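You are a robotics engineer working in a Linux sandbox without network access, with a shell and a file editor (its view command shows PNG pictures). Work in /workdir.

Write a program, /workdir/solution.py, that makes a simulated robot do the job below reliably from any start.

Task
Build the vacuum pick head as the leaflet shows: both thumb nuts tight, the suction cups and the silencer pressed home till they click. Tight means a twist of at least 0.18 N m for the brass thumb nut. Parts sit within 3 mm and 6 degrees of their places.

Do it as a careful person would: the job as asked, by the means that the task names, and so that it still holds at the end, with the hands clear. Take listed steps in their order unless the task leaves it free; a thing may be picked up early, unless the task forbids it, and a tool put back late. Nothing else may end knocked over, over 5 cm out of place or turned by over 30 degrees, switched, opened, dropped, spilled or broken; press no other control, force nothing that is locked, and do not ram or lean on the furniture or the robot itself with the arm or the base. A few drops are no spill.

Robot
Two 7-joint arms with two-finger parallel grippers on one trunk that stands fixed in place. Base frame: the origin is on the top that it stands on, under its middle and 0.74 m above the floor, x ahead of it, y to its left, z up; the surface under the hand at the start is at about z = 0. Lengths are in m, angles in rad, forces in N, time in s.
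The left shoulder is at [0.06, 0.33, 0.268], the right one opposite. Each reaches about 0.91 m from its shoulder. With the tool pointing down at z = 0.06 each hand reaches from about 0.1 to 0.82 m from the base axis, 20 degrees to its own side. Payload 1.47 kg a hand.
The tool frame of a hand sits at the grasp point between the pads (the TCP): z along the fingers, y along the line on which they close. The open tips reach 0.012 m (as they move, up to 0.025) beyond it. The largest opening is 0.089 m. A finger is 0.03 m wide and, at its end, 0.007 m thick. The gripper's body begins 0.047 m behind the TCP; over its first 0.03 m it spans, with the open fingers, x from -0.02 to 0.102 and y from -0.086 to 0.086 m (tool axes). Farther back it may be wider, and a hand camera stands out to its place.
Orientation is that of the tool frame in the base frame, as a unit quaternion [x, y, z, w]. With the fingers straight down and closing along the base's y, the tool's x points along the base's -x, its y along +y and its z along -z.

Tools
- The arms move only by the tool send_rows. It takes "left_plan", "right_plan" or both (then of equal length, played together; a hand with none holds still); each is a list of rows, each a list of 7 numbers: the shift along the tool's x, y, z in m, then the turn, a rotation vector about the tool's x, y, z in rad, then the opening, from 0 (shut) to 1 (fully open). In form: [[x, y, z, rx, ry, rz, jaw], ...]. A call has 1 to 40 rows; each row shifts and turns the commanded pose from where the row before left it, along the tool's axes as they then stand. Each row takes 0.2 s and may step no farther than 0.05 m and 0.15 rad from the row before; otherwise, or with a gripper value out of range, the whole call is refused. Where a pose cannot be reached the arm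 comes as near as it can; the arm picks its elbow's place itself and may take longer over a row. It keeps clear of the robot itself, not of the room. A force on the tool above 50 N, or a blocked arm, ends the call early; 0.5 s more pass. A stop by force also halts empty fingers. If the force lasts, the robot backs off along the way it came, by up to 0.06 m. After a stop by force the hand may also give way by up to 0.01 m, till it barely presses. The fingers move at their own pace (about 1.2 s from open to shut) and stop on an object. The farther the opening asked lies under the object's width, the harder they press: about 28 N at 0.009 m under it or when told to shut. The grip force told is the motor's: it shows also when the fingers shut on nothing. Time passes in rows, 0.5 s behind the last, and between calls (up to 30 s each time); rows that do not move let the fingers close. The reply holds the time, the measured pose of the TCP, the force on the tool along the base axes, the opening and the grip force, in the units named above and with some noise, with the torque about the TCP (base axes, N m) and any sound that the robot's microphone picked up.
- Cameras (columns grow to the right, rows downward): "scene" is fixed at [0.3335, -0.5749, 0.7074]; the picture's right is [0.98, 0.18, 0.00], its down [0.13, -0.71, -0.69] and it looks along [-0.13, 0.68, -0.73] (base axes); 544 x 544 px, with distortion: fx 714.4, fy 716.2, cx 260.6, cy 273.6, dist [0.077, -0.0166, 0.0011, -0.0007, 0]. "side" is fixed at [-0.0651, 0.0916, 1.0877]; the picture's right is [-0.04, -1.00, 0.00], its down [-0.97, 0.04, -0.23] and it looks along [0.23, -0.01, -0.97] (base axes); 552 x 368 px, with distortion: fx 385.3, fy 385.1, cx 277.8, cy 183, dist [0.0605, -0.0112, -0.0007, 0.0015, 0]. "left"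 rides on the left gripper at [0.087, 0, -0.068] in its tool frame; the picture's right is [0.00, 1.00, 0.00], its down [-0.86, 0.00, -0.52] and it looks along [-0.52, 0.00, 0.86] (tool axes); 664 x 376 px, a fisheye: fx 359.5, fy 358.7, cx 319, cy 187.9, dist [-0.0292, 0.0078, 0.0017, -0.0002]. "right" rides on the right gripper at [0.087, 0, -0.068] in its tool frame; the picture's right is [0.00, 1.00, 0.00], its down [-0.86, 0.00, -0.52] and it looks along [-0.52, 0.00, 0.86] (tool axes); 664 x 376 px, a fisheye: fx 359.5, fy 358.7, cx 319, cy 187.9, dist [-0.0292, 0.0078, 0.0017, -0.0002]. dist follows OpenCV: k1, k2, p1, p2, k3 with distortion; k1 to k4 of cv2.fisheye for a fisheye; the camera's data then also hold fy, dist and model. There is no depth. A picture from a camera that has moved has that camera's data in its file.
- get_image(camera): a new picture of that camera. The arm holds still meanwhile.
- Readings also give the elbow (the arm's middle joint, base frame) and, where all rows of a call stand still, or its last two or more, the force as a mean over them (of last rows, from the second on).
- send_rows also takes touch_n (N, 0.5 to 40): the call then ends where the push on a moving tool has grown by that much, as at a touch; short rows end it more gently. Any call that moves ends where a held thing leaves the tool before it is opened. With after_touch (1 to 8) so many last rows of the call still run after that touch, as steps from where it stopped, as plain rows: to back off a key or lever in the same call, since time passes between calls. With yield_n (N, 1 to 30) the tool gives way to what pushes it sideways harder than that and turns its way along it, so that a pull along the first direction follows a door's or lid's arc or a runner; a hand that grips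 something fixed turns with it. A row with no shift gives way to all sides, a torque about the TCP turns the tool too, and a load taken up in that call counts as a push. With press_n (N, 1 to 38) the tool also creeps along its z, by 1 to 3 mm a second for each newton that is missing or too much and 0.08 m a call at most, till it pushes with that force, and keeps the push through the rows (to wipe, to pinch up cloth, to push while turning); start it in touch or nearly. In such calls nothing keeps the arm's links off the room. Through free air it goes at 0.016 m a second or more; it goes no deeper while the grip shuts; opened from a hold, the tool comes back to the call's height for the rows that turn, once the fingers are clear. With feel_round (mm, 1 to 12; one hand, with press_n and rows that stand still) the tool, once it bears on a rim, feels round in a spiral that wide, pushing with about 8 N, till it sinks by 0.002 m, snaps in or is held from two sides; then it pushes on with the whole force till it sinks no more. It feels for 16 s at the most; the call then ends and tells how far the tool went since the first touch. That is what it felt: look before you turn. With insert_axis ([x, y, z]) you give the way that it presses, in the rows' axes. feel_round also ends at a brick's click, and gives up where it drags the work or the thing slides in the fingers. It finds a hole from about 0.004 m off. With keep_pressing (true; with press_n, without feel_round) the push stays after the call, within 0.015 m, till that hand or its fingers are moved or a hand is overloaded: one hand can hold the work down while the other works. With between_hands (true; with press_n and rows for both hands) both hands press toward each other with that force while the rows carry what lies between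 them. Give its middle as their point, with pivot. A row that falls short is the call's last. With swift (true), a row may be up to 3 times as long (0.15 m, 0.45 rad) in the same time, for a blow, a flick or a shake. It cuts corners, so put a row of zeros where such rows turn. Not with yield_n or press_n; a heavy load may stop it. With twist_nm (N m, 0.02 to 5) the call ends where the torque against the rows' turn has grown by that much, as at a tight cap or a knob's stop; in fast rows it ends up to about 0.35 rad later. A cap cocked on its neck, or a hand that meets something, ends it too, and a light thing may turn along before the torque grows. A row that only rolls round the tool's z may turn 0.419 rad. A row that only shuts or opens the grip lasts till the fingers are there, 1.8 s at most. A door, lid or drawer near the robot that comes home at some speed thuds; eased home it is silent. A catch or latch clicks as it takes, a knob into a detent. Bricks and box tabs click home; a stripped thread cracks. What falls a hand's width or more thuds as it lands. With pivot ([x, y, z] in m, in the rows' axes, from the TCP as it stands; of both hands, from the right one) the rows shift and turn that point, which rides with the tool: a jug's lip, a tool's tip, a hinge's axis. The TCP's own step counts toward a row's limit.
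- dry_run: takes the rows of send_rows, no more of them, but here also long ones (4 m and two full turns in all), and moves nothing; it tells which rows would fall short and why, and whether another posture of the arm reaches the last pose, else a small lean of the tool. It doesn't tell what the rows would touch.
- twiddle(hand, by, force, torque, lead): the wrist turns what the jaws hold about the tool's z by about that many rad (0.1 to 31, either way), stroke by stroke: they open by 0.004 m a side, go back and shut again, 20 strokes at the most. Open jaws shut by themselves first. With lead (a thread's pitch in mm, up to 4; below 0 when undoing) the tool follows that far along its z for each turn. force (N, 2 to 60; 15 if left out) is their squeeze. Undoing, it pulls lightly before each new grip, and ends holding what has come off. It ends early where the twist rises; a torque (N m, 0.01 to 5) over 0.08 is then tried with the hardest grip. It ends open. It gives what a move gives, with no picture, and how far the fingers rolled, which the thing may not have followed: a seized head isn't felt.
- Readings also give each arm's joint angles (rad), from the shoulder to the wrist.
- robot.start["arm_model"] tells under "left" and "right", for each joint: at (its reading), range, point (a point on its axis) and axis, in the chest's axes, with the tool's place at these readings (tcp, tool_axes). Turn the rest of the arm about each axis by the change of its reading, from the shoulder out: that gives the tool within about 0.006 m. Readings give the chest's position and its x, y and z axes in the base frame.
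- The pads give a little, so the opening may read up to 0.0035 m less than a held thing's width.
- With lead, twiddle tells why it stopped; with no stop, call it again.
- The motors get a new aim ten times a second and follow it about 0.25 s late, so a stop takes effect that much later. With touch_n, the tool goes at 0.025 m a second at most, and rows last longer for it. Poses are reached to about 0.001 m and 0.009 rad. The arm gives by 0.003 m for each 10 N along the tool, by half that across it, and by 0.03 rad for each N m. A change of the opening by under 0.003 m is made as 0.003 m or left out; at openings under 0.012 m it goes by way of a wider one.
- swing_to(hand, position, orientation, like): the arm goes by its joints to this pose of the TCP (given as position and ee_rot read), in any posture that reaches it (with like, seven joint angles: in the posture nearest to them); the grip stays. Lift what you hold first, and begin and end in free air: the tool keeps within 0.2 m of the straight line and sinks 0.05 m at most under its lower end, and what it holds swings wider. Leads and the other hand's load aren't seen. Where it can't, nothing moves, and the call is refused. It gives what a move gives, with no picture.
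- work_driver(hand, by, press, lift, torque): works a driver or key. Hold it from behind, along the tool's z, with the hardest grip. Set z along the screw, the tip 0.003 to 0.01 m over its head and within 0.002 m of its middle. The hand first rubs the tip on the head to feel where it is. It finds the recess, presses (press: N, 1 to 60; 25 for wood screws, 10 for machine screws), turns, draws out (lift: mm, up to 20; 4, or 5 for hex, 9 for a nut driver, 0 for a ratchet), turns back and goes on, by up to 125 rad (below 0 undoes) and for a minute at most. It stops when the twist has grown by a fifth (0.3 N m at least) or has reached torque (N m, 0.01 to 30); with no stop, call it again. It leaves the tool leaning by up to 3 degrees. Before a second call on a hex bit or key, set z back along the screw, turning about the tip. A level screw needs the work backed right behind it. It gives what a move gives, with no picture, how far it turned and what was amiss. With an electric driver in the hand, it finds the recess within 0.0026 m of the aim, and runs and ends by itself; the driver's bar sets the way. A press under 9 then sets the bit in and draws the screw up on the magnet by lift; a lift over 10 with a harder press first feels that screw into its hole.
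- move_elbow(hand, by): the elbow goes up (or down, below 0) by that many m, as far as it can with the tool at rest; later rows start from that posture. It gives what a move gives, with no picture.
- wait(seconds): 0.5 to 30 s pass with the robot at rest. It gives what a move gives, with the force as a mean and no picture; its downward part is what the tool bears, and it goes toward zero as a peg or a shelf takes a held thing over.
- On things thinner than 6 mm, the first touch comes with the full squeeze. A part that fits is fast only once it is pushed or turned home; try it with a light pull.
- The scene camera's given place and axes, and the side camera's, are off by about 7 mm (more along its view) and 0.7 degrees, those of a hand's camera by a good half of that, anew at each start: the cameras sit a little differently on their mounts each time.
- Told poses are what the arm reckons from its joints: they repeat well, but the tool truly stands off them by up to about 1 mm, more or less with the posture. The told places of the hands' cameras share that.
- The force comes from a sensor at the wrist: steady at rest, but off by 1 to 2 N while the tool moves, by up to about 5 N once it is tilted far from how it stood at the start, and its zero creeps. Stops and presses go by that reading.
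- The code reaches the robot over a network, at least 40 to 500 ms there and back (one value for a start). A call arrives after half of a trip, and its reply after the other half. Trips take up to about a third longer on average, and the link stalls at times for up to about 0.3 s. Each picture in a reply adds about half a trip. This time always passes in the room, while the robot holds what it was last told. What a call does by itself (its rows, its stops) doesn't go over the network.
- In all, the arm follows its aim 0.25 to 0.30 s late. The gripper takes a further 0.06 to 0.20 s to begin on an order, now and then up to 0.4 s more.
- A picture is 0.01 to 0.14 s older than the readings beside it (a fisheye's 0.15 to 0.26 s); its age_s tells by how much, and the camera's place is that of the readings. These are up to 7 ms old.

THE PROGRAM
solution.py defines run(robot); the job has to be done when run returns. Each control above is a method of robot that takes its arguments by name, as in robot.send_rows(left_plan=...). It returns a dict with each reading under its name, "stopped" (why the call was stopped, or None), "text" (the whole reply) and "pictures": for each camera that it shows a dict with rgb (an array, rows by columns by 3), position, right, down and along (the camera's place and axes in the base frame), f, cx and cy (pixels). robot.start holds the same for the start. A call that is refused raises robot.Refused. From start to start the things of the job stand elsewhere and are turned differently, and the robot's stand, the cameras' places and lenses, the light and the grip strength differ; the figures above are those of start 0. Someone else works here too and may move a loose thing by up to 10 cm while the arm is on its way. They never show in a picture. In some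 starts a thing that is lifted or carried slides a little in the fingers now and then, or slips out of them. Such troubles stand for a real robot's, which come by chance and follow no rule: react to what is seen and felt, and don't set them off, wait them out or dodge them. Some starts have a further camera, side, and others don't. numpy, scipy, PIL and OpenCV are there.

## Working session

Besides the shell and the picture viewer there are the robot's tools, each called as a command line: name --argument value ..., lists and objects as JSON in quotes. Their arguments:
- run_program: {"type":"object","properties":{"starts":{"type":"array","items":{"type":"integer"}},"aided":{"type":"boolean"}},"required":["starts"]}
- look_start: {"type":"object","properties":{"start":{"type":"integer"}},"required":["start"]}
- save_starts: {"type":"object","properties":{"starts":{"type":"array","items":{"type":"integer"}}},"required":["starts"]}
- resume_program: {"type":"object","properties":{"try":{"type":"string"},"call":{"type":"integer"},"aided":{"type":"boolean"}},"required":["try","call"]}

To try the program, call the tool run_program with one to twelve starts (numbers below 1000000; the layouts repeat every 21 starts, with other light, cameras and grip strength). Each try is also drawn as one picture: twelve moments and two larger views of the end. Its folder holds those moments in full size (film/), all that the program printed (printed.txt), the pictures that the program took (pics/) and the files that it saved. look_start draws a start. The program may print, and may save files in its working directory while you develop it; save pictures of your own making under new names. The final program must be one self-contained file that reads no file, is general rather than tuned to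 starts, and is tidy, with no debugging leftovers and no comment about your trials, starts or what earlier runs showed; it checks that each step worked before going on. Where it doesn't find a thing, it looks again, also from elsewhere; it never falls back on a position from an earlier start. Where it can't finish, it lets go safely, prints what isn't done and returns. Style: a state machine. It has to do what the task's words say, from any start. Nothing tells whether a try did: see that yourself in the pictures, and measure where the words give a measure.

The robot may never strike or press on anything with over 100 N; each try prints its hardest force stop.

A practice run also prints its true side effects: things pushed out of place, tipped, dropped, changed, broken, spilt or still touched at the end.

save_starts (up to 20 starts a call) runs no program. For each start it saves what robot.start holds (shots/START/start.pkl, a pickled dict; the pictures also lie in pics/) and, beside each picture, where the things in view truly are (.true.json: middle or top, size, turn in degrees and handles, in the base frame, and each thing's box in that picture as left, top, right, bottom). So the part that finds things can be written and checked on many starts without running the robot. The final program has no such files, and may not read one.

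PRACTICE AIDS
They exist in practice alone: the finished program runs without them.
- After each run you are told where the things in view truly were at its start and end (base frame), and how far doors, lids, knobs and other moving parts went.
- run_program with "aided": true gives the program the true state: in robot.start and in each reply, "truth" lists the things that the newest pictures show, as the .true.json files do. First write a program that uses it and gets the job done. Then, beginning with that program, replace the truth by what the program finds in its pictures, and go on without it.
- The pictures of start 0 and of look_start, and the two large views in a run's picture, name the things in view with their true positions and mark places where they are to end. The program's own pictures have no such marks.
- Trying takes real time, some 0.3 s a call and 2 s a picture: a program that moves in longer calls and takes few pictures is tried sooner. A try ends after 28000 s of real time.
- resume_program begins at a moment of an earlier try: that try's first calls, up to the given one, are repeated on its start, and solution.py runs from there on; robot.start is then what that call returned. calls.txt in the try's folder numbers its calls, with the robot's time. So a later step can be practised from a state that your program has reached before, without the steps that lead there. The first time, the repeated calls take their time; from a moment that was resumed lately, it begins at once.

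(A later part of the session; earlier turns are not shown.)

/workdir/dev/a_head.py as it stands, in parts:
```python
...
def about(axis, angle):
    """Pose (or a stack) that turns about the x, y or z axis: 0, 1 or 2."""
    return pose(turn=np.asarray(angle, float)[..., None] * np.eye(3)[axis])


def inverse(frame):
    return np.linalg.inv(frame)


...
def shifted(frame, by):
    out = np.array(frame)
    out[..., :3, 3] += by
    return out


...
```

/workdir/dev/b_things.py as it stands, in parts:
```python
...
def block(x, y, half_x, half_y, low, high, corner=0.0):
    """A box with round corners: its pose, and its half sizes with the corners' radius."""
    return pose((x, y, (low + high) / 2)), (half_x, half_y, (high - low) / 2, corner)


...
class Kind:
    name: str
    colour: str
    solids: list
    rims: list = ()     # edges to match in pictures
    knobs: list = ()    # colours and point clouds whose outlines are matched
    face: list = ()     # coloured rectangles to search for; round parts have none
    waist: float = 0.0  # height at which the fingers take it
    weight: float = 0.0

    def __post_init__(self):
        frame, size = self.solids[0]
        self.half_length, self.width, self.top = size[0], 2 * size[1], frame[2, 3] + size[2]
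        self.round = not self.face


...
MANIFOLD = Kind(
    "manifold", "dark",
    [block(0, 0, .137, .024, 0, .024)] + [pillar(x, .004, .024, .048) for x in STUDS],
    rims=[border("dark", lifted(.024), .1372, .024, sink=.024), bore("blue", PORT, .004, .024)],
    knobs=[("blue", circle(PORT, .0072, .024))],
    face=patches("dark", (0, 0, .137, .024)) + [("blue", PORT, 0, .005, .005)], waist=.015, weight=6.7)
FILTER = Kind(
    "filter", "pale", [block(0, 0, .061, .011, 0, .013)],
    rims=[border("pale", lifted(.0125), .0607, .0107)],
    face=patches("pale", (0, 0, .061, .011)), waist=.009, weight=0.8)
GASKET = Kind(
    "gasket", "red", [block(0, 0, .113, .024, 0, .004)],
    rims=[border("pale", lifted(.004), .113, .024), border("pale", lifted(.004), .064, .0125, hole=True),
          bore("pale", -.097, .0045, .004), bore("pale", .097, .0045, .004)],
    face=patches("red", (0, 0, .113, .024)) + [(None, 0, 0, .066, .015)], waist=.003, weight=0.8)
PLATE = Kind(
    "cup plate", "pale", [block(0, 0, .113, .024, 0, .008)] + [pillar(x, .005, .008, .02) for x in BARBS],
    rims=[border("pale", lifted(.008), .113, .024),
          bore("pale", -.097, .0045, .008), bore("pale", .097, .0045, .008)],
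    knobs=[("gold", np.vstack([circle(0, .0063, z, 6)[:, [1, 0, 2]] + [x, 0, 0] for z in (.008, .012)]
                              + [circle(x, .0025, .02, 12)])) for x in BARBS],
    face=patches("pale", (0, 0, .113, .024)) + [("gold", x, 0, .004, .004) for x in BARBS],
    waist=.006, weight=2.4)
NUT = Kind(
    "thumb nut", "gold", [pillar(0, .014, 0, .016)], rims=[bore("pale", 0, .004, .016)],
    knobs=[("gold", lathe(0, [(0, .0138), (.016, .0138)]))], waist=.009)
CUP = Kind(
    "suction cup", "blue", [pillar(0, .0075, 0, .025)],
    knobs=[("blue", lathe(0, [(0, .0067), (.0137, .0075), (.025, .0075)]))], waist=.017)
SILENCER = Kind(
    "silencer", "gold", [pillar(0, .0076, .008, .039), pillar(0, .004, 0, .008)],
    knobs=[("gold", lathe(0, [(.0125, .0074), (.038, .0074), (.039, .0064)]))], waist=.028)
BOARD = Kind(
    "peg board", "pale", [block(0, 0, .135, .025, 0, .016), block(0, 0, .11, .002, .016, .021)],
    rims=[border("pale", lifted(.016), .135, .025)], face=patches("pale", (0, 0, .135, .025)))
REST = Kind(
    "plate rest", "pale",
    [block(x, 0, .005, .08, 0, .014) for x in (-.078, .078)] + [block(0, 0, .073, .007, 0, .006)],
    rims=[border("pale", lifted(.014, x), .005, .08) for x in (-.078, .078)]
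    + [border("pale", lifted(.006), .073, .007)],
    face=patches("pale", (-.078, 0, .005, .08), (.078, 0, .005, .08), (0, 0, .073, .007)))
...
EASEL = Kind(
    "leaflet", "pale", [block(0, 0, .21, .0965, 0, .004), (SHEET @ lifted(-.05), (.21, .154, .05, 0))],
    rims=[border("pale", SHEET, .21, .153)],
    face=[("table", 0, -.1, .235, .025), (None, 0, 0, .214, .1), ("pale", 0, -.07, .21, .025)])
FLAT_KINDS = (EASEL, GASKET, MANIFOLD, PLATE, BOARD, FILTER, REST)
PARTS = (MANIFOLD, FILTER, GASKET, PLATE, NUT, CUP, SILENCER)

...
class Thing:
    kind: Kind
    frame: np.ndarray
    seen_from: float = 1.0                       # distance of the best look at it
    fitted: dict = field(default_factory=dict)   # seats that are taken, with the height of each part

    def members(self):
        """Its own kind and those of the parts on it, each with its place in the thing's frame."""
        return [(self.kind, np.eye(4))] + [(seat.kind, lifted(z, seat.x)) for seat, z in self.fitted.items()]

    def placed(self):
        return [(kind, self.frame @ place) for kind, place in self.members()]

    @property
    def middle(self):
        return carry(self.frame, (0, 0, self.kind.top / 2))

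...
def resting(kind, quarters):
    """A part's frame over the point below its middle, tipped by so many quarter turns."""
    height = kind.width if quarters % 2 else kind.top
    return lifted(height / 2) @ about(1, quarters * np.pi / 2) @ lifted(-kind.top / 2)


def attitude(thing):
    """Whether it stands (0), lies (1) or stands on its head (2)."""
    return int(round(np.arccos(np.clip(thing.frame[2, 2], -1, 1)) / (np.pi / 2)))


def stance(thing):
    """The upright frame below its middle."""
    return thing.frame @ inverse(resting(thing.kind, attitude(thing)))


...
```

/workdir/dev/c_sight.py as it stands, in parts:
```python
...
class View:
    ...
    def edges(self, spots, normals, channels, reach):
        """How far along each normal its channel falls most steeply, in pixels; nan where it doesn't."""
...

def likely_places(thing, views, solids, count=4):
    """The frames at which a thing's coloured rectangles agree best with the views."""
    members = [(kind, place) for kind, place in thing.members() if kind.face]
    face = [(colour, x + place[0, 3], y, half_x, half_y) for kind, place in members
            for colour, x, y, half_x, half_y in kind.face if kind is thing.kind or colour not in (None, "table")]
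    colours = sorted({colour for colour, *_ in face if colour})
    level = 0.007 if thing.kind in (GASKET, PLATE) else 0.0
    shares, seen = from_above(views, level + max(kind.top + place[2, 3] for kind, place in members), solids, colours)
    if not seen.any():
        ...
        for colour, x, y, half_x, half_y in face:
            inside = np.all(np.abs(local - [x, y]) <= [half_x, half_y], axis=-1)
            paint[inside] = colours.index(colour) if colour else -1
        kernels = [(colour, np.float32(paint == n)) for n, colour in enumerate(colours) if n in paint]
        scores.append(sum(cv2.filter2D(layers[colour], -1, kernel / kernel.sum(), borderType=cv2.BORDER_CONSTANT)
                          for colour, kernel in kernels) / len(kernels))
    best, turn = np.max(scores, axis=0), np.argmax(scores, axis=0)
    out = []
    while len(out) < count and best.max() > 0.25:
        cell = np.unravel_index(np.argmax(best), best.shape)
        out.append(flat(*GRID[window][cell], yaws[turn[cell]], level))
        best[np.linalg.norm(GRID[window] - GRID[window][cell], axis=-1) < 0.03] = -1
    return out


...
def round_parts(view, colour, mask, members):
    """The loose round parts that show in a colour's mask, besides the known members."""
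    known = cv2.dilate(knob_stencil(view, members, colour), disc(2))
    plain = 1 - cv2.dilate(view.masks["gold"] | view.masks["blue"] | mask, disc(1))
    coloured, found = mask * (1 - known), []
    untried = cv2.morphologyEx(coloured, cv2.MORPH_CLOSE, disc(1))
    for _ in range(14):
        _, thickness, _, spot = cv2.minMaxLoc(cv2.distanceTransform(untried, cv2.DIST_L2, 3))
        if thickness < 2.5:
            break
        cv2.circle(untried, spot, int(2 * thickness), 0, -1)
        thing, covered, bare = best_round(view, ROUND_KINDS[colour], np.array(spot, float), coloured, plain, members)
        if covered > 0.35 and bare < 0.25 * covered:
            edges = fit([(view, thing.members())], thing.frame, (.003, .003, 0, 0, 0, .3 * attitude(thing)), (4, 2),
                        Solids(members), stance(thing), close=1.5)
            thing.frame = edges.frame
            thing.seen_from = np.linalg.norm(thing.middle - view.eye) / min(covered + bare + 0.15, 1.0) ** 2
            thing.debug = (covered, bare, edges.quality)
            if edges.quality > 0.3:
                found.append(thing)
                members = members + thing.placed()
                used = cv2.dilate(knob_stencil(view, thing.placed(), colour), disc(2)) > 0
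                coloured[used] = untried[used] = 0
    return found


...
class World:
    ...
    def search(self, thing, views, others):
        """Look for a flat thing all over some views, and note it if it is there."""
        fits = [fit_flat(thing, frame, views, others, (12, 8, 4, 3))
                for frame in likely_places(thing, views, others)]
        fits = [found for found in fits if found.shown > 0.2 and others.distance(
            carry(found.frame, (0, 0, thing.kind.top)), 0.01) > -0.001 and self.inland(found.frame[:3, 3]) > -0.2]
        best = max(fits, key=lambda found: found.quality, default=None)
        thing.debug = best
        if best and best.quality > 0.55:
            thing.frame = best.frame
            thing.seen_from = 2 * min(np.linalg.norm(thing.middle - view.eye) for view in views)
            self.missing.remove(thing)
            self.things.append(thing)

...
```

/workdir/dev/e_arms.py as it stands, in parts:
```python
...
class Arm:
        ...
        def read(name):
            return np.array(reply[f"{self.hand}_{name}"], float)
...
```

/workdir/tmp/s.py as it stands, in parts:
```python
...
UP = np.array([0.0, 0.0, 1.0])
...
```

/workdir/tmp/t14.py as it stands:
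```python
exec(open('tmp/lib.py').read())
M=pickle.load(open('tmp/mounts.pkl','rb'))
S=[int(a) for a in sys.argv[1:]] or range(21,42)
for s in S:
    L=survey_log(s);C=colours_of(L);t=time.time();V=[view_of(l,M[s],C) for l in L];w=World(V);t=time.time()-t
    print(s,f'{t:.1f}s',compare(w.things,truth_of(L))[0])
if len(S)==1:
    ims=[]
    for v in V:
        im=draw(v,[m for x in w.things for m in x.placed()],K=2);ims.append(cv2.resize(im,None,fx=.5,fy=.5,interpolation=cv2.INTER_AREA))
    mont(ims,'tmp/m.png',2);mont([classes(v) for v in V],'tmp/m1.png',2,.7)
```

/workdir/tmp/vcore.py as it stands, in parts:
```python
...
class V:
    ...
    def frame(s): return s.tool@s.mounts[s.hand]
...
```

View /workdir/tmp/map.png

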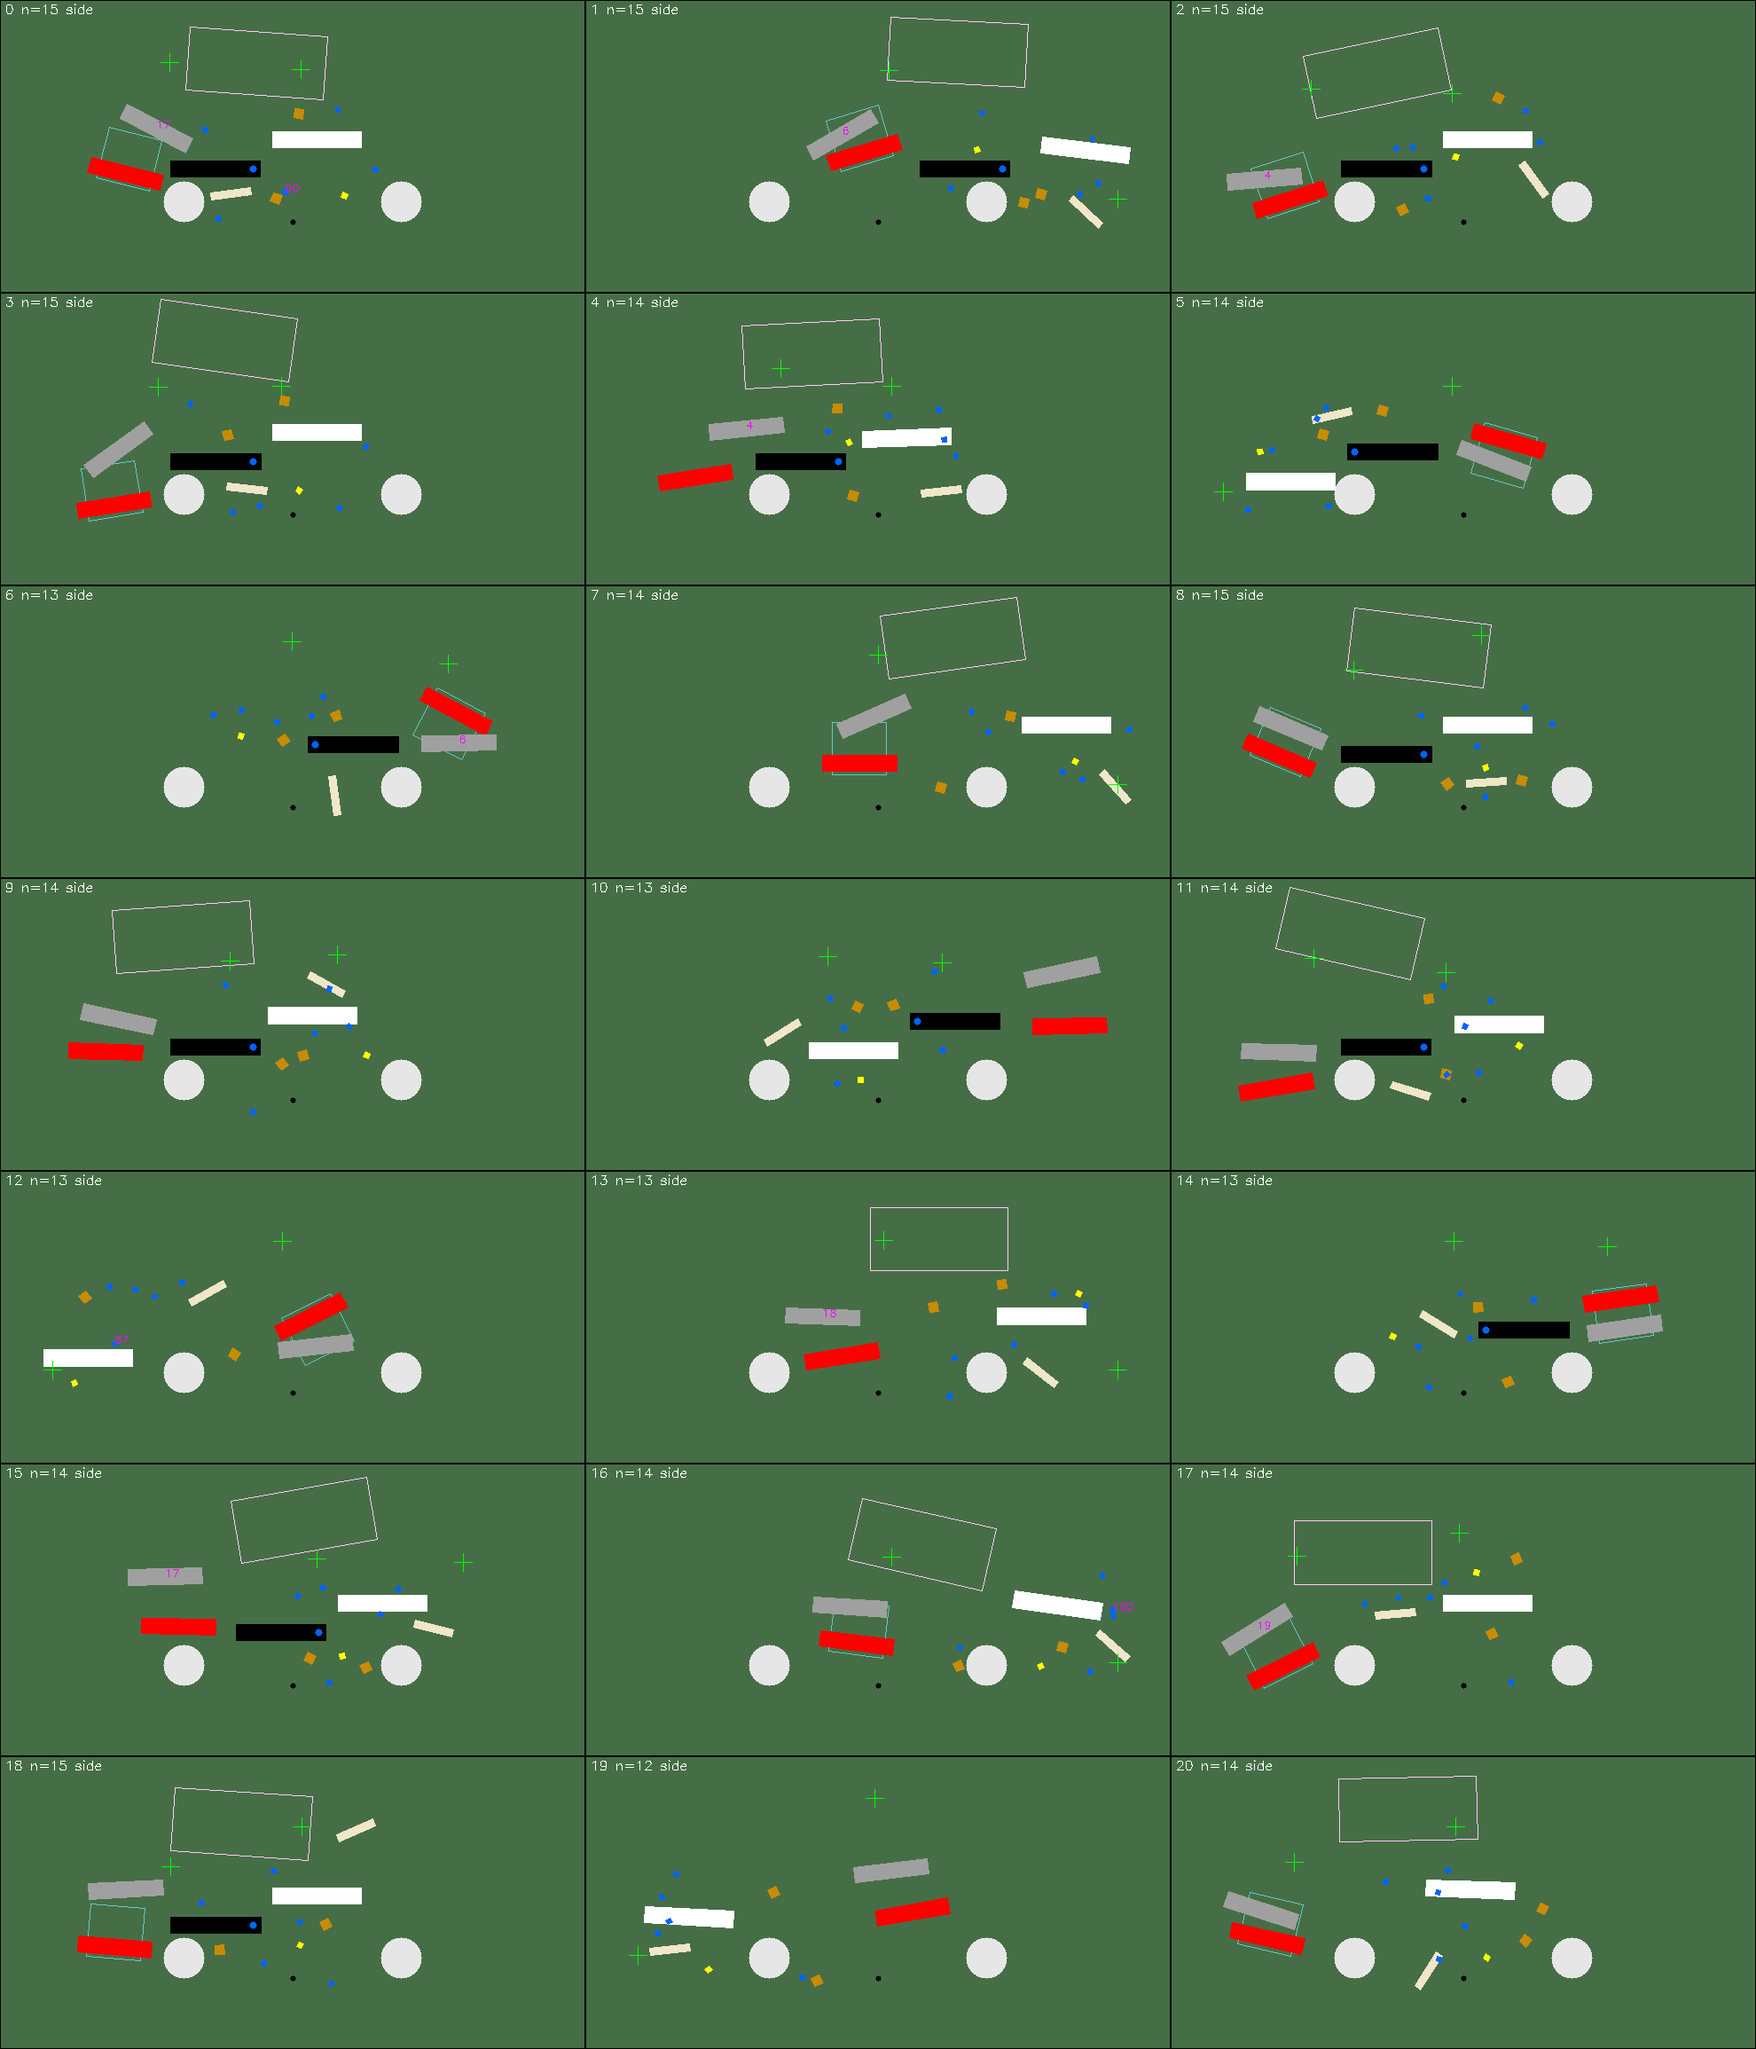

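```bash
cd /workdir; for d in runs/008_start*; do if grep -q "^exp 0\|^exp 3\|^D$" $d/printed.txt; then echo == $d; cut -c1-220 $d/printed.txt | head -60; fi; done; ls runs/008_start10
```

```text
== runs/008_start14
D
pick err [ 0.   0.3 -0.1] [-2.  3. -3.] 15.7
send_rows l 17.1 None {} [0.2079, 0.0754, 0.0303] [-0.2, 0.6, 0.3] [-0.09, -0.02, 0.0] 0.0216 28.1
get_image r None None {'taken': ''} None None None None None
get_image r None None {'taken': ''} None None None None None
send_rows l 22.6 stopped in row 1 (left hand): the held thing left the tool; the commanded pose is now the measured one {'stopped in row 1 (left hand)': 'the held thing left the tool; the commanded pose is now the measur
 err [0.4 0.3 0. ] [-1.  1. -3.] 22.6
filter off (0.003, 0) depth -0.0216
 err [ 0.2  0.6 -0.5] [-1.  1. -3.] 25.9
send_rows l 27.6 touch {'stopped in row 6 (left hand)': "the force on the tool changed by as much as was asked; the commanded pose now lies on the row's line, as far along as the tool got"} [0.192, -0.2093, 0.0515] [0.2,
filter off (0.002, 0) depth 0.0029
 err [-0.2  0.9 -0.2] [-4.  1. -3.] 28.5
send_rows l 30.1 touch {'stopped in row 5 (left hand)': "the force on the tool changed by as much as was asked; the commanded pose now lies on the row's line, as far along as the tool got"} [0.19, -0.2059, 0.0514] [0.5, 
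filter off (0, 0.003) depth 0.003
 err [0.7 0.6 0.2] [-4.  1. -3.] 31.0
send_rows l 32.9 touch {'stopped in row 6 (left hand)': "the force on the tool changed by as much as was asked; the commanded pose now lies on the row's line, as far along as the tool got"} [0.1905, -0.2076, 0.0515] [0.2
filter off (0, 0.002) depth 0.0029
 err [ 0.1  0.3 -0.2] [-1.  1. -3.] 33.7
send_rows l 35.5 touch {'stopped in row 6 (left hand)': "the force on the tool changed by as much as was asked; the commanded pose now lies on the row's line, as far along as the tool got"} [0.1913, -0.2091, 0.0513] [-0.
filter off (0.0012, 0) depth 0.0031
 err [ 0.   0.3 -0.6] [-1.  1. -3.] 36.3
send_rows l 38.0 touch {'stopped in row 6 (left hand)': "the force on the tool changed by as much as was asked; the commanded pose now lies on the row's line, as far along as the tool got"} [0.1903, -0.2092, 0.0512] [0.1
filter off (0, 0) depth 0.0032
get_image r None None {'taken': ''} None None None None None
send_rows l 39.6 None {} [0.1903, -0.2091, 0.0511] [-0.1, 0.2, 0.4] [-0.03, -0.01, 0.0] 0.032 0.1
get_image r None None {'taken': ''} None None None None None
[([0.191, -0.21, 0.021], -90.0, 0)]
== runs/008_start31
exp 3
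get_image r None None {'taken': ''} None None None None None
send_rows r 21.1 None {} [0.0612, 0.0523, 0.0294] [0.3, 0.3, 4.1] [-0.09, 0.03, 0.02] 0.0156 27.5
get_image r None None {'taken': ''} None None None None None
 err [-0.1  0.   0.3] [-2. -1.  1.] 27.5
send_rows r 28.9 touch {'stopped in row 3 (right hand)': "the force on the tool changed by as much as was asked; the commanded pose now lies on the row's line, as far along as the tool got"} [0.2432, -0.1133, 0.0534] [0.
sil off 0.003 depth -0.0014
 err [-0.3  0.2 -0.3] [-2. -1.  1.] 29.8
send_rows r 31.2 touch {'stopped in row 3 (right hand)': "the force on the tool changed by as much as was asked; the commanded pose now lies on the row's line, as far along as the tool got"} [0.2419, -0.1137, 0.0534] [-0
sil off 0.002 depth -0.0014
 err [-0.4 -0.1 -0.5] [-0. -0.  1.] 32.1
send_rows r 33.5 touch {'stopped in row 3 (right hand)': "the force on the tool changed by as much as was asked; the commanded pose now lies on the row's line, as far along as the tool got"} [0.2409, -0.1136, 0.0532] [0.
sil off 0.001 depth -0.0012
 err [ 0.  -0.8  0.2] [-0. -0.  1.] 34.5
send_rows r 35.9 touch {'stopped in row 4 (right hand)': "the force on the tool changed by as much as was asked; the commanded pose now lies on the row's line, as far along as the tool got"} [0.24, -0.1134, 0.0532] [0.2,
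sil off 0 depth -0.0012
get_image r None None {'taken': ''} None None None None None
send_rows r 37.2 None {} [0.24, -0.1134, 0.0531] [-1.2, -0.7, 6.5] [-0.15, 0.03, 0.04] 0.0156 27.7
send_rows r 38.1 None {} [0.24, -0.1134, 0.0531] [-2.5, -2.5, 12.9] [-0.18, 0.1, 0.03] 0.0156 28.0
send_rows r 39.0 None {} [0.24, -0.1134, 0.0531] [-4.0, -4.4, 19.4] [-0.2, 0.12, 0.03] 0.0156 28.0
send_rows r 40.0 None {} [0.2401, -0.1133, 0.0531] [-5.4, -6.1, 25.8] [-0.24, 0.14, 0.04] 0.0156 28.0
send_rows r 40.9 None {} [0.2401, -0.1133, 0.053] [-6.9, -7.6, 32.0] [-0.3, 0.17, 0.05] 0.0156 28.6
get_image r None None {'taken': ''} None None None None None
[([0.239, -0.114, 0.043], -165.0, 1)]
send_rows r 43.1 None {} [0.24, -0.1134, 0.0532] [0.1, 0.9, 0.2] [-0.15, 0.02, 0.04] 0.0156 27.6
send_rows r 44.5 None {} [0.2399, -0.1135, 0.0531] [0.1, 0.8, -0.2] [-0.13, 0.03, 0.04] 0.0305 0.1
get_image r None None {'taken': ''} None None None None None
[([0.24, -0.113, 0.036], -156.0, 0)]
== runs/008_start94
exp 0
pick err [-0.4 -0.2 -0.1] [1. 1. 3.] 16.3
send_rows r 18.3 None {} [0.2399, -0.1903, 0.0277] [-0.2, 0.8, 0.0] [-0.1, -0.02, -0.15] 0.0481 27.8
send_rows r 22.5 touch {'stopped in row 6 (right hand)': "the force on the tool changed by as much as was asked; the commanded pose now lies on the row's line, as far along as the tool got"} [0.3195, -0.1898, 0.0279] [-0
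send_rows r 24.0 None {} [0.3195, -0.1898, 0.0279] [-0.2, 0.2, 0.2] [-0.02, -0.02, -0.01] 0.0695 0.1
get_image r None None {'taken': ''} None None None None None
[([0.32, -0.234, 0.024], 90.0, 0)]
pick err [-0.1  0.  -0.5] [-1.  1.  1.] 33.9
send_rows r 35.9 None {} [0.2254, -0.5839, 0.0346] [-0.3, -0.2, 0.4] [0.03, -0.04, 0.0] 0.0481 26.7
 err [-0.4 -0.2  0.1] [-1.  1. -3.] 42.6
depth 0.0115
send_rows r 46.1 None {} [0.3203, -0.2588, 0.0574] [-0.2, 0.3, 0.1] [-0.05, -0.03, 0.01] 0.0659 0.2
pick err [ 0.2 -0.7 -0.3] [-3.  3.  4.] 53.1
send_rows r 55.1 None {} [0.3897, -0.5622, 0.0237] [-0.8, 0.2, 0.2] [-0.3, -0.06, -0.04] 0.0481 27.5
 err [-0.2  0.2 -0.1] [0. 3. 3.] 61.1
send_rows r 63.8 touch {'stopped in row 11 (right hand)': "the force on the tool changed by as much as was asked; the commanded pose now lies on the row's line, as far along as the tool got"} [0.3201, -0.2588, 0.0592] [-
depth 0.0127
send_rows r 65.0 None {} [0.3202, -0.2588, 0.0592] [-0.3, -0.1, -0.1] [0.02, -0.05, 0.0] 0.0655 0.1
pick err [-0.5 -0.1 -0.3] [-6. -1. -2.] 73.4
send_rows r 74.9 None {} [0.2884, -0.047, 0.0268] [-0.5, -0.4, 0.2] [0.02, -0.04, 0.0] 0.0279 27.5
 err [ 0.1 -0.3 -0.1] [-1.  2. -0.] 82.0
send_rows r 84.0 touch {'stopped in row 7 (right hand)': "the force on the tool changed by as much as was asked; the commanded pose now lies on the row's line, as far along as the tool got"} [0.32, -0.3555, 0.0739] [-0.8
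depth 0.0008 [6.283, -1.047]
send_rows r 87.2 None {} [0.3198, -0.3553, 0.0724] [-0.3, -0.4, -0.7] [0.06, -0.05, 0.0] 0.0279 28.2
send_rows r 94.8 stopped in row 10 (right hand): the torque grew by the amount asked; the commanded pose is now the measured one {'stopped in row 10 (right hand)': 'the torque grew by the amount asked; the commanded pose
get_image r None None {'taken': ''} None None None None None
[([0.319, -0.355, 0.051], 76.0, 0)]
[([0.32, -0.234, 0.024], 90.0, 0)]
send_rows r 96.9 None {} [0.3195, -0.3556, 0.0723] [-0.5, -0.3, 0.4] [0.04, -0.07, 0.15] 0.0273 28.2
send_rows r 99.0 None {} [0.3195, -0.3556, 0.0723] [-0.2, -0.4, 0.5] [0.06, -0.01, 0.14] 0.0273 28.0
send_rows r 101.0 None {} [0.3194, -0.3556, 0.0723] [-0.4, -0.4, 0.1] [0.04, -0.06, 0.15] 0.0275 27.9
get_image r None None {'taken': ''} None None None None None
[([0.319, -0.355, 0.051], 58.0, 0)]
[([0.32, -0.234, 0.024], 90.0, 0)]
send_rows r 102.4 None {} [0.3194, -0.3556, 0.0722] [-0.2, -0.5, 0.2] [0.07, -0.05, 0.0] 0.0397 0.1
get_image r None None {'taken': ''} None None None None None
calls.txt
film
film.png
log.pkl
pics
printed.txt
solution.py
```

```bash
cd /workdir; ls runs/007_start10 runs/008_start73; grep -n "" runs/007_start10/printed.txt | cut -c1-170 | sed -n '1,200p' | grep -v get_image | tail -75
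```

```text
runs/007_start10:
calls.txt
film
film.png
log.pkl
pics
printed.txt
solution.py

runs/008_start73:
calls.txt
film
film.png
pics
printed.txt
solution.py
1: settle 2 [0.3 0.5 0.3] [ 0.  -0.   5.7]
2: settle 2 [-0.6 -0.2 -0.2] [1.4 1.4 5.7]
3:send_rows r None ['clock: 30.8'] [0.24, -0.1904, 0.0284] [1.8, -3.4, 1.5] [-0.04, 0.01, 0.09] 0.048 27.8
4:send_rows r None ['clock: 33.1'] [0.2399, -0.1897, 0.0873] [0.2, 0.0, -6.7] [0.29, 0.04, 0.0] 0.048 27.5
5:send_rows r None ['clock: 35.3'] [0.24, -0.1894, 0.0875] [0.2, -0.3, -6.4] [0.31, 0.01, 0.0] 0.048 27.6
6: settle 2 [-0.5 -0.2 -0.8] [ 0. -0. -0.]
7:send_rows r stopped in row 5 (right hand): the force on the tool changed by as much as was asked; the commanded pose now lies on the row's line, as far along as the too
8:send_rows r None ['clock: 43.3'] [0.3207, -0.1904, 0.0288] [0.3, 0.0, -0.2] [0.0, 0.04, 0.0] 0.0696 0.1
9:[{'name': 'vacuum manifold', 'centre': [0.32, -0.234, 0.024], 'size': [0.275, 0.048, 0.048], 'yaw': 90.0, 'tilt': 0, 'foot_top_z': [0.0, 0.048]}]
10: settle 2 [-0.2 -0.3 -0.5] [2.7 8.5 4.5]
11: settle 2 [ 0.1 -0.6 -0.3] [-0.1  5.7 -4. ]
12:send_rows r None ['clock: 60.6'] [0.2258, -0.5849, 0.0355] [0.4, -0.3, 0.1] [0.02, 0.06, 0.0] 0.048 27.5
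13:send_rows r None ['clock: 62.3'] [0.2252, -0.5845, 0.0953] [0.0, -0.1, -0.8] [0.02, -0.01, 0.0] 0.048 27.0
14: settle 2 [ 0.4  0.4 -0.3] [0.  2.8 0. ]
15:send_rows r stopped in row 4 (right hand): the force on the tool changed by as much as was asked; the commanded pose now lies on the row's line, as far along as the to
16:gasket off 0.0025 depth -0.0004
17: settle 2 [ 0.1  0.4 -0.7] [-5.7 -2.8  0. ]
18:send_rows r None ['clock: 79.0'] [0.3213, -0.2584, 0.0572] [0.0, -0.1, -0.1] [0.02, -0.01, 0.01] 0.048 26.9
19:gasket off 0.0015 depth 0.0117
20:send_rows r None ['clock: 81.0'] [0.3215, -0.2584, 0.0574] [0.0, 0.0, 0.3] [0.01, -0.01, 0.0] 0.066 0.1
21:[{'name': 'hard gasket', 'centre': [0.32, -0.259, 0.026], 'size': [0.226, 0.048, 0.004], 'yaw': 90.0, 'tilt': 0, 'foot_top_z': [0.024, 0.028]}]
22: settle 2 [-1.1  0.8  0.1] [ 7.2 -0.7  5.9]
23: settle 2 [ 0.  -0.6 -0. ] [ 4.7 -3.8 -4. ]
24:send_rows r None ['clock: 97.9'] [0.3902, -0.5615, 0.0241] [0.2, -0.6, 0.6] [0.18, 0.06, 0.01] 0.048 27.6
25:send_rows r None ['clock: 99.5'] [0.3898, -0.5611, 0.0835] [0.3, -0.1, -2.4] [0.02, 0.03, 0.01] 0.048 27.7
26: settle 2 [-0.2  0.1 -0. ] [2.8 5.7 7.1]
27:send_rows r stopped in row 4 (right hand): the force on the tool changed by as much as was asked; the commanded pose now lies on the row's line, as far along as the to
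28:plate off 0.0025 depth -0.0001
29: settle 2 [-0.2  0.1 -0.2] [-1.4 -1.4  0. ]
30:send_rows r stopped in row 5 (right hand): the force on the tool changed by as much as was asked; the commanded pose now lies on the row's line, as far along as the to
31:plate off 0.0015 depth 0.0005
32: settle 2 [-0.1 -0.3 -0.1] [-1.4 -1.4  0. ]
33:send_rows r stopped in row 14 (right hand): the force on the tool changed by as much as was asked; the commanded pose now lies on the row's line, as far along as the t
34:plate off 0.0008 depth 0.0197
35:send_rows r None ['clock: 122.1'] [0.3207, -0.2575, 0.0523] [0.1, 0.5, 0.1] [-0.07, 0.01, 0.0] 0.0664 0.1
36:[{'name': 'cup plate', 'centre': [0.32, -0.257, 0.038], 'size': [0.226, 0.048, 0.02], 'yaw': -90.0, 'tilt': 0, 'foot_top_z': [0.028, 0.048]}] [{'name': 'vacuum manifol
37: settle 2 [ 0.4 -0.1  0.7] [-4.9 -7.5 -0. ]
38: settle 2 [-0.5 -0.1  0.2] [ 3.7 -2.5 -0. ]
39:send_rows r None ['clock: 138.5'] [0.2886, -0.0469, 0.0266] [0.5, 0.1, 0.0] [-0.02, 0.05, -0.01] 0.0281 27.8
40:send_rows r None ['clock: 140.0'] [0.2881, -0.0474, 0.0866] [0.3, -0.1, -0.9] [0.03, 0.05, 0.0] 0.0281 28.2
41: settle 2 [0.3 0.1 0.1] [-4.4  0.9 -2.8]
42:send_rows r stopped in row 7 (right hand): the force on the tool changed by as much as was asked; the commanded pose now lies on the row's line, as far along as the to
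43:nut off 0.003 depth -0.0001
44: settle 2 [-0.5 -0.1 -0.6] [5.8 1.6 6. ]
45:send_rows r stopped in row 6 (right hand): the force on the tool changed by as much as was asked; the commanded pose now lies on the row's line, as far along as the to
46:nut off 0.002 depth 0.0
47: settle 2 [ 0.  -0.8 -0.7] [5.8 1.6 6. ]
48:send_rows r stopped in row 7 (right hand): the force on the tool changed by as much as was asked; the commanded pose now lies on the row's line, as far along as the to
49:nut off 0.001 depth 0.001
50: settle 2 [ 0.2 -0.5  0.2] [-4.2 -7.4 -4.7]
51:send_rows r stopped in row 9 (right hand): the force on the tool changed by as much as was asked; the commanded pose now lies on the row's line, as far along as the to
52:nut off 0 depth 0.0046
53:twiddle r None ['clock: 207.7', 'fingers rolled: 12.008', 'strokes: 5'] [0.3198, -0.161, 0.0692] [0.3, 0.1, -0.1] [-0.02, 0.05, -0.01] 0.0416 0.0
54:[{'name': 'brass thumb nut', 'centre': [0.319, -0.162, 0.05], 'size': [0.028, 0.028, 0.016], 'yaw': 111.0, 'tilt': 0, 'foot_top_z': [0.042, 0.058]}, {'name': 'brass th
55:twiddle r None ['clock: 258.9', 'fingers rolled: 12.008', 'strokes: 5'] [0.3199, -0.1608, 0.0661] [0.4, -0.2, -0.2] [0.03, 0.08, -0.01] 0.0416 0.1
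56:[{'name': 'brass thumb nut', 'centre': [0.319, -0.162, 0.047], 'size': [0.028, 0.028, 0.016], 'yaw': 142.0, 'tilt': 0, 'foot_top_z': [0.039, 0.055]}, {'name': 'brass t
57:twiddle r None ['clock: 310.6', 'fingers rolled: 12.008', 'strokes: 5'] [0.3201, -0.162, 0.0632] [0.5, 0.1, 0.0] [-0.02, 0.1, 0.0] 0.0416 0.1
58:[{'name': 'brass thumb nut', 'centre': [0.319, -0.162, 0.045], 'size': [0.028, 0.028, 0.016], 'yaw': 173.0, 'tilt': 0, 'foot_top_z': [0.037, 0.053]}, {'name': 'brass t
59:twiddle r it turns too hard, or the strokes slip, at about 0.46 N m ['clock: 347.3', 'fingers rolled: 4.276', 'strokes: 5', 'stopped: it turns too hard, or the strokes
60:[{'name': 'brass thumb nut', 'centre': [0.32, -0.162, 0.044], 'size': [0.028, 0.028, 0.016], 'yaw': -105.0, 'tilt': 0, 'foot_top_z': [0.036, 0.052]}, {'name': 'brass t
```

```bash
cd /workdir
python - <<'EOF'
import re
p='dev/b_things.py';s=open(p).read()
s=s.replace('''    waist: float = 0.0  # height at which the fingers take it
    weight: float = 0.0
''','''    waist: float = 0.0  # height on which the pads are centred
    levels: list = ()   # heights to which the finger tips may come down, the best first
''')
s=s.replace('waist=.015, weight=6.7)','waist=.016, levels=[.006])')
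s=s.replace('waist=.009, weight=0.8)','waist=.011, levels=[.0065])')
s=s.replace('waist=.003, weight=0.8)','waist=.003, levels=[-.001])')
s=s.replace('waist=.006, weight=2.4)','waist=.006, levels=[.001])')
s=s.replace('(.016, .0138)]))], waist=.009)','(.016, .0138)]))], waist=.012, levels=[.003, .008])')
s=s.replace('(.025, .0075)]))], waist=.017)','(.025, .0075)]))],\n    waist=.019, levels=[.006, .012, .017])')
s=s.replace('(.039, .0064)]))], waist=.028)','(.039, .0064)]))],\n    waist=.03, levels=[.017, .026])')
s=s.replace('''FLAT_KINDS = (EASEL, GASKET, MANIFOLD, PLATE, BOARD, FILTER, REST)
''','''WALL = Kind("wall", "pale", [block(0, 0, .01, 1.5, 0, .38)])
FLAT_KINDS = (EASEL, GASKET, MANIFOLD, PLATE, BOARD, FILTER, REST)
''')
s=s.replace('''    seen_from: float = 1.0                       # distance of the best look at it
''','''    seen_from: float = 1.0                       # distance of the best look at it
    fresh: bool = False                          # whether the newest picture placed it
''')
s=s.replace('''def stance(thing):
    """The upright frame below its middle."""
    return thing.frame @ inverse(resting(thing.kind, attitude(thing)))
''','''def aslant(thing):
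    """Whether a flat thing leans on something with one of its long edges."""
    return not thing.kind.round and abs(thing.frame[2, 1]) > 0.14


def stance(thing):
    """The frame below its middle over which the fingers come down."""
    if aslant(thing):
        roll = np.arctan2(thing.frame[2, 1], thing.frame[2, 2])
        return shifted(thing.frame @ about(0, -roll), -thing.kind.width / 2 * abs(np.sin(roll)) * UP)
    return thing.frame @ inverse(resting(thing.kind, attitude(thing)))
''')
open(p,'w').write(s)
p='dev/c_sight.py';s=open(p).read()
s=s.replace("            thing.debug = (covered, bare, edges.quality)\n","")
s=s.replace("        thing.debug = best\n","")
s=s.replace("def likely_places(thing, views, solids, count=4):","def likely_places(thing, views, solids):")
s=s.replace("while len(out) < count and best.max() > 0.25:","while len(out) < (14 if thing.kind is EASEL else 4) and best.max() > 0.25:")
open(p,'w').write(s)
EOF
export OMP_NUM_THREADS=1; python tmp/t14.py 27 40 26 31
```

```text
27 9.1s ['EXTRA leaflet[-0.186, -0.135, 0.002]']
40 8.5s []
26 8.3s ['EXTRA leaflet[-0.176, 0.167, 0.002]']
31 8.5s ['gasket e[1, -2, -4] y0 t1/0', 'cup plate e[1, -1, -4] y0 t1/0']
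```

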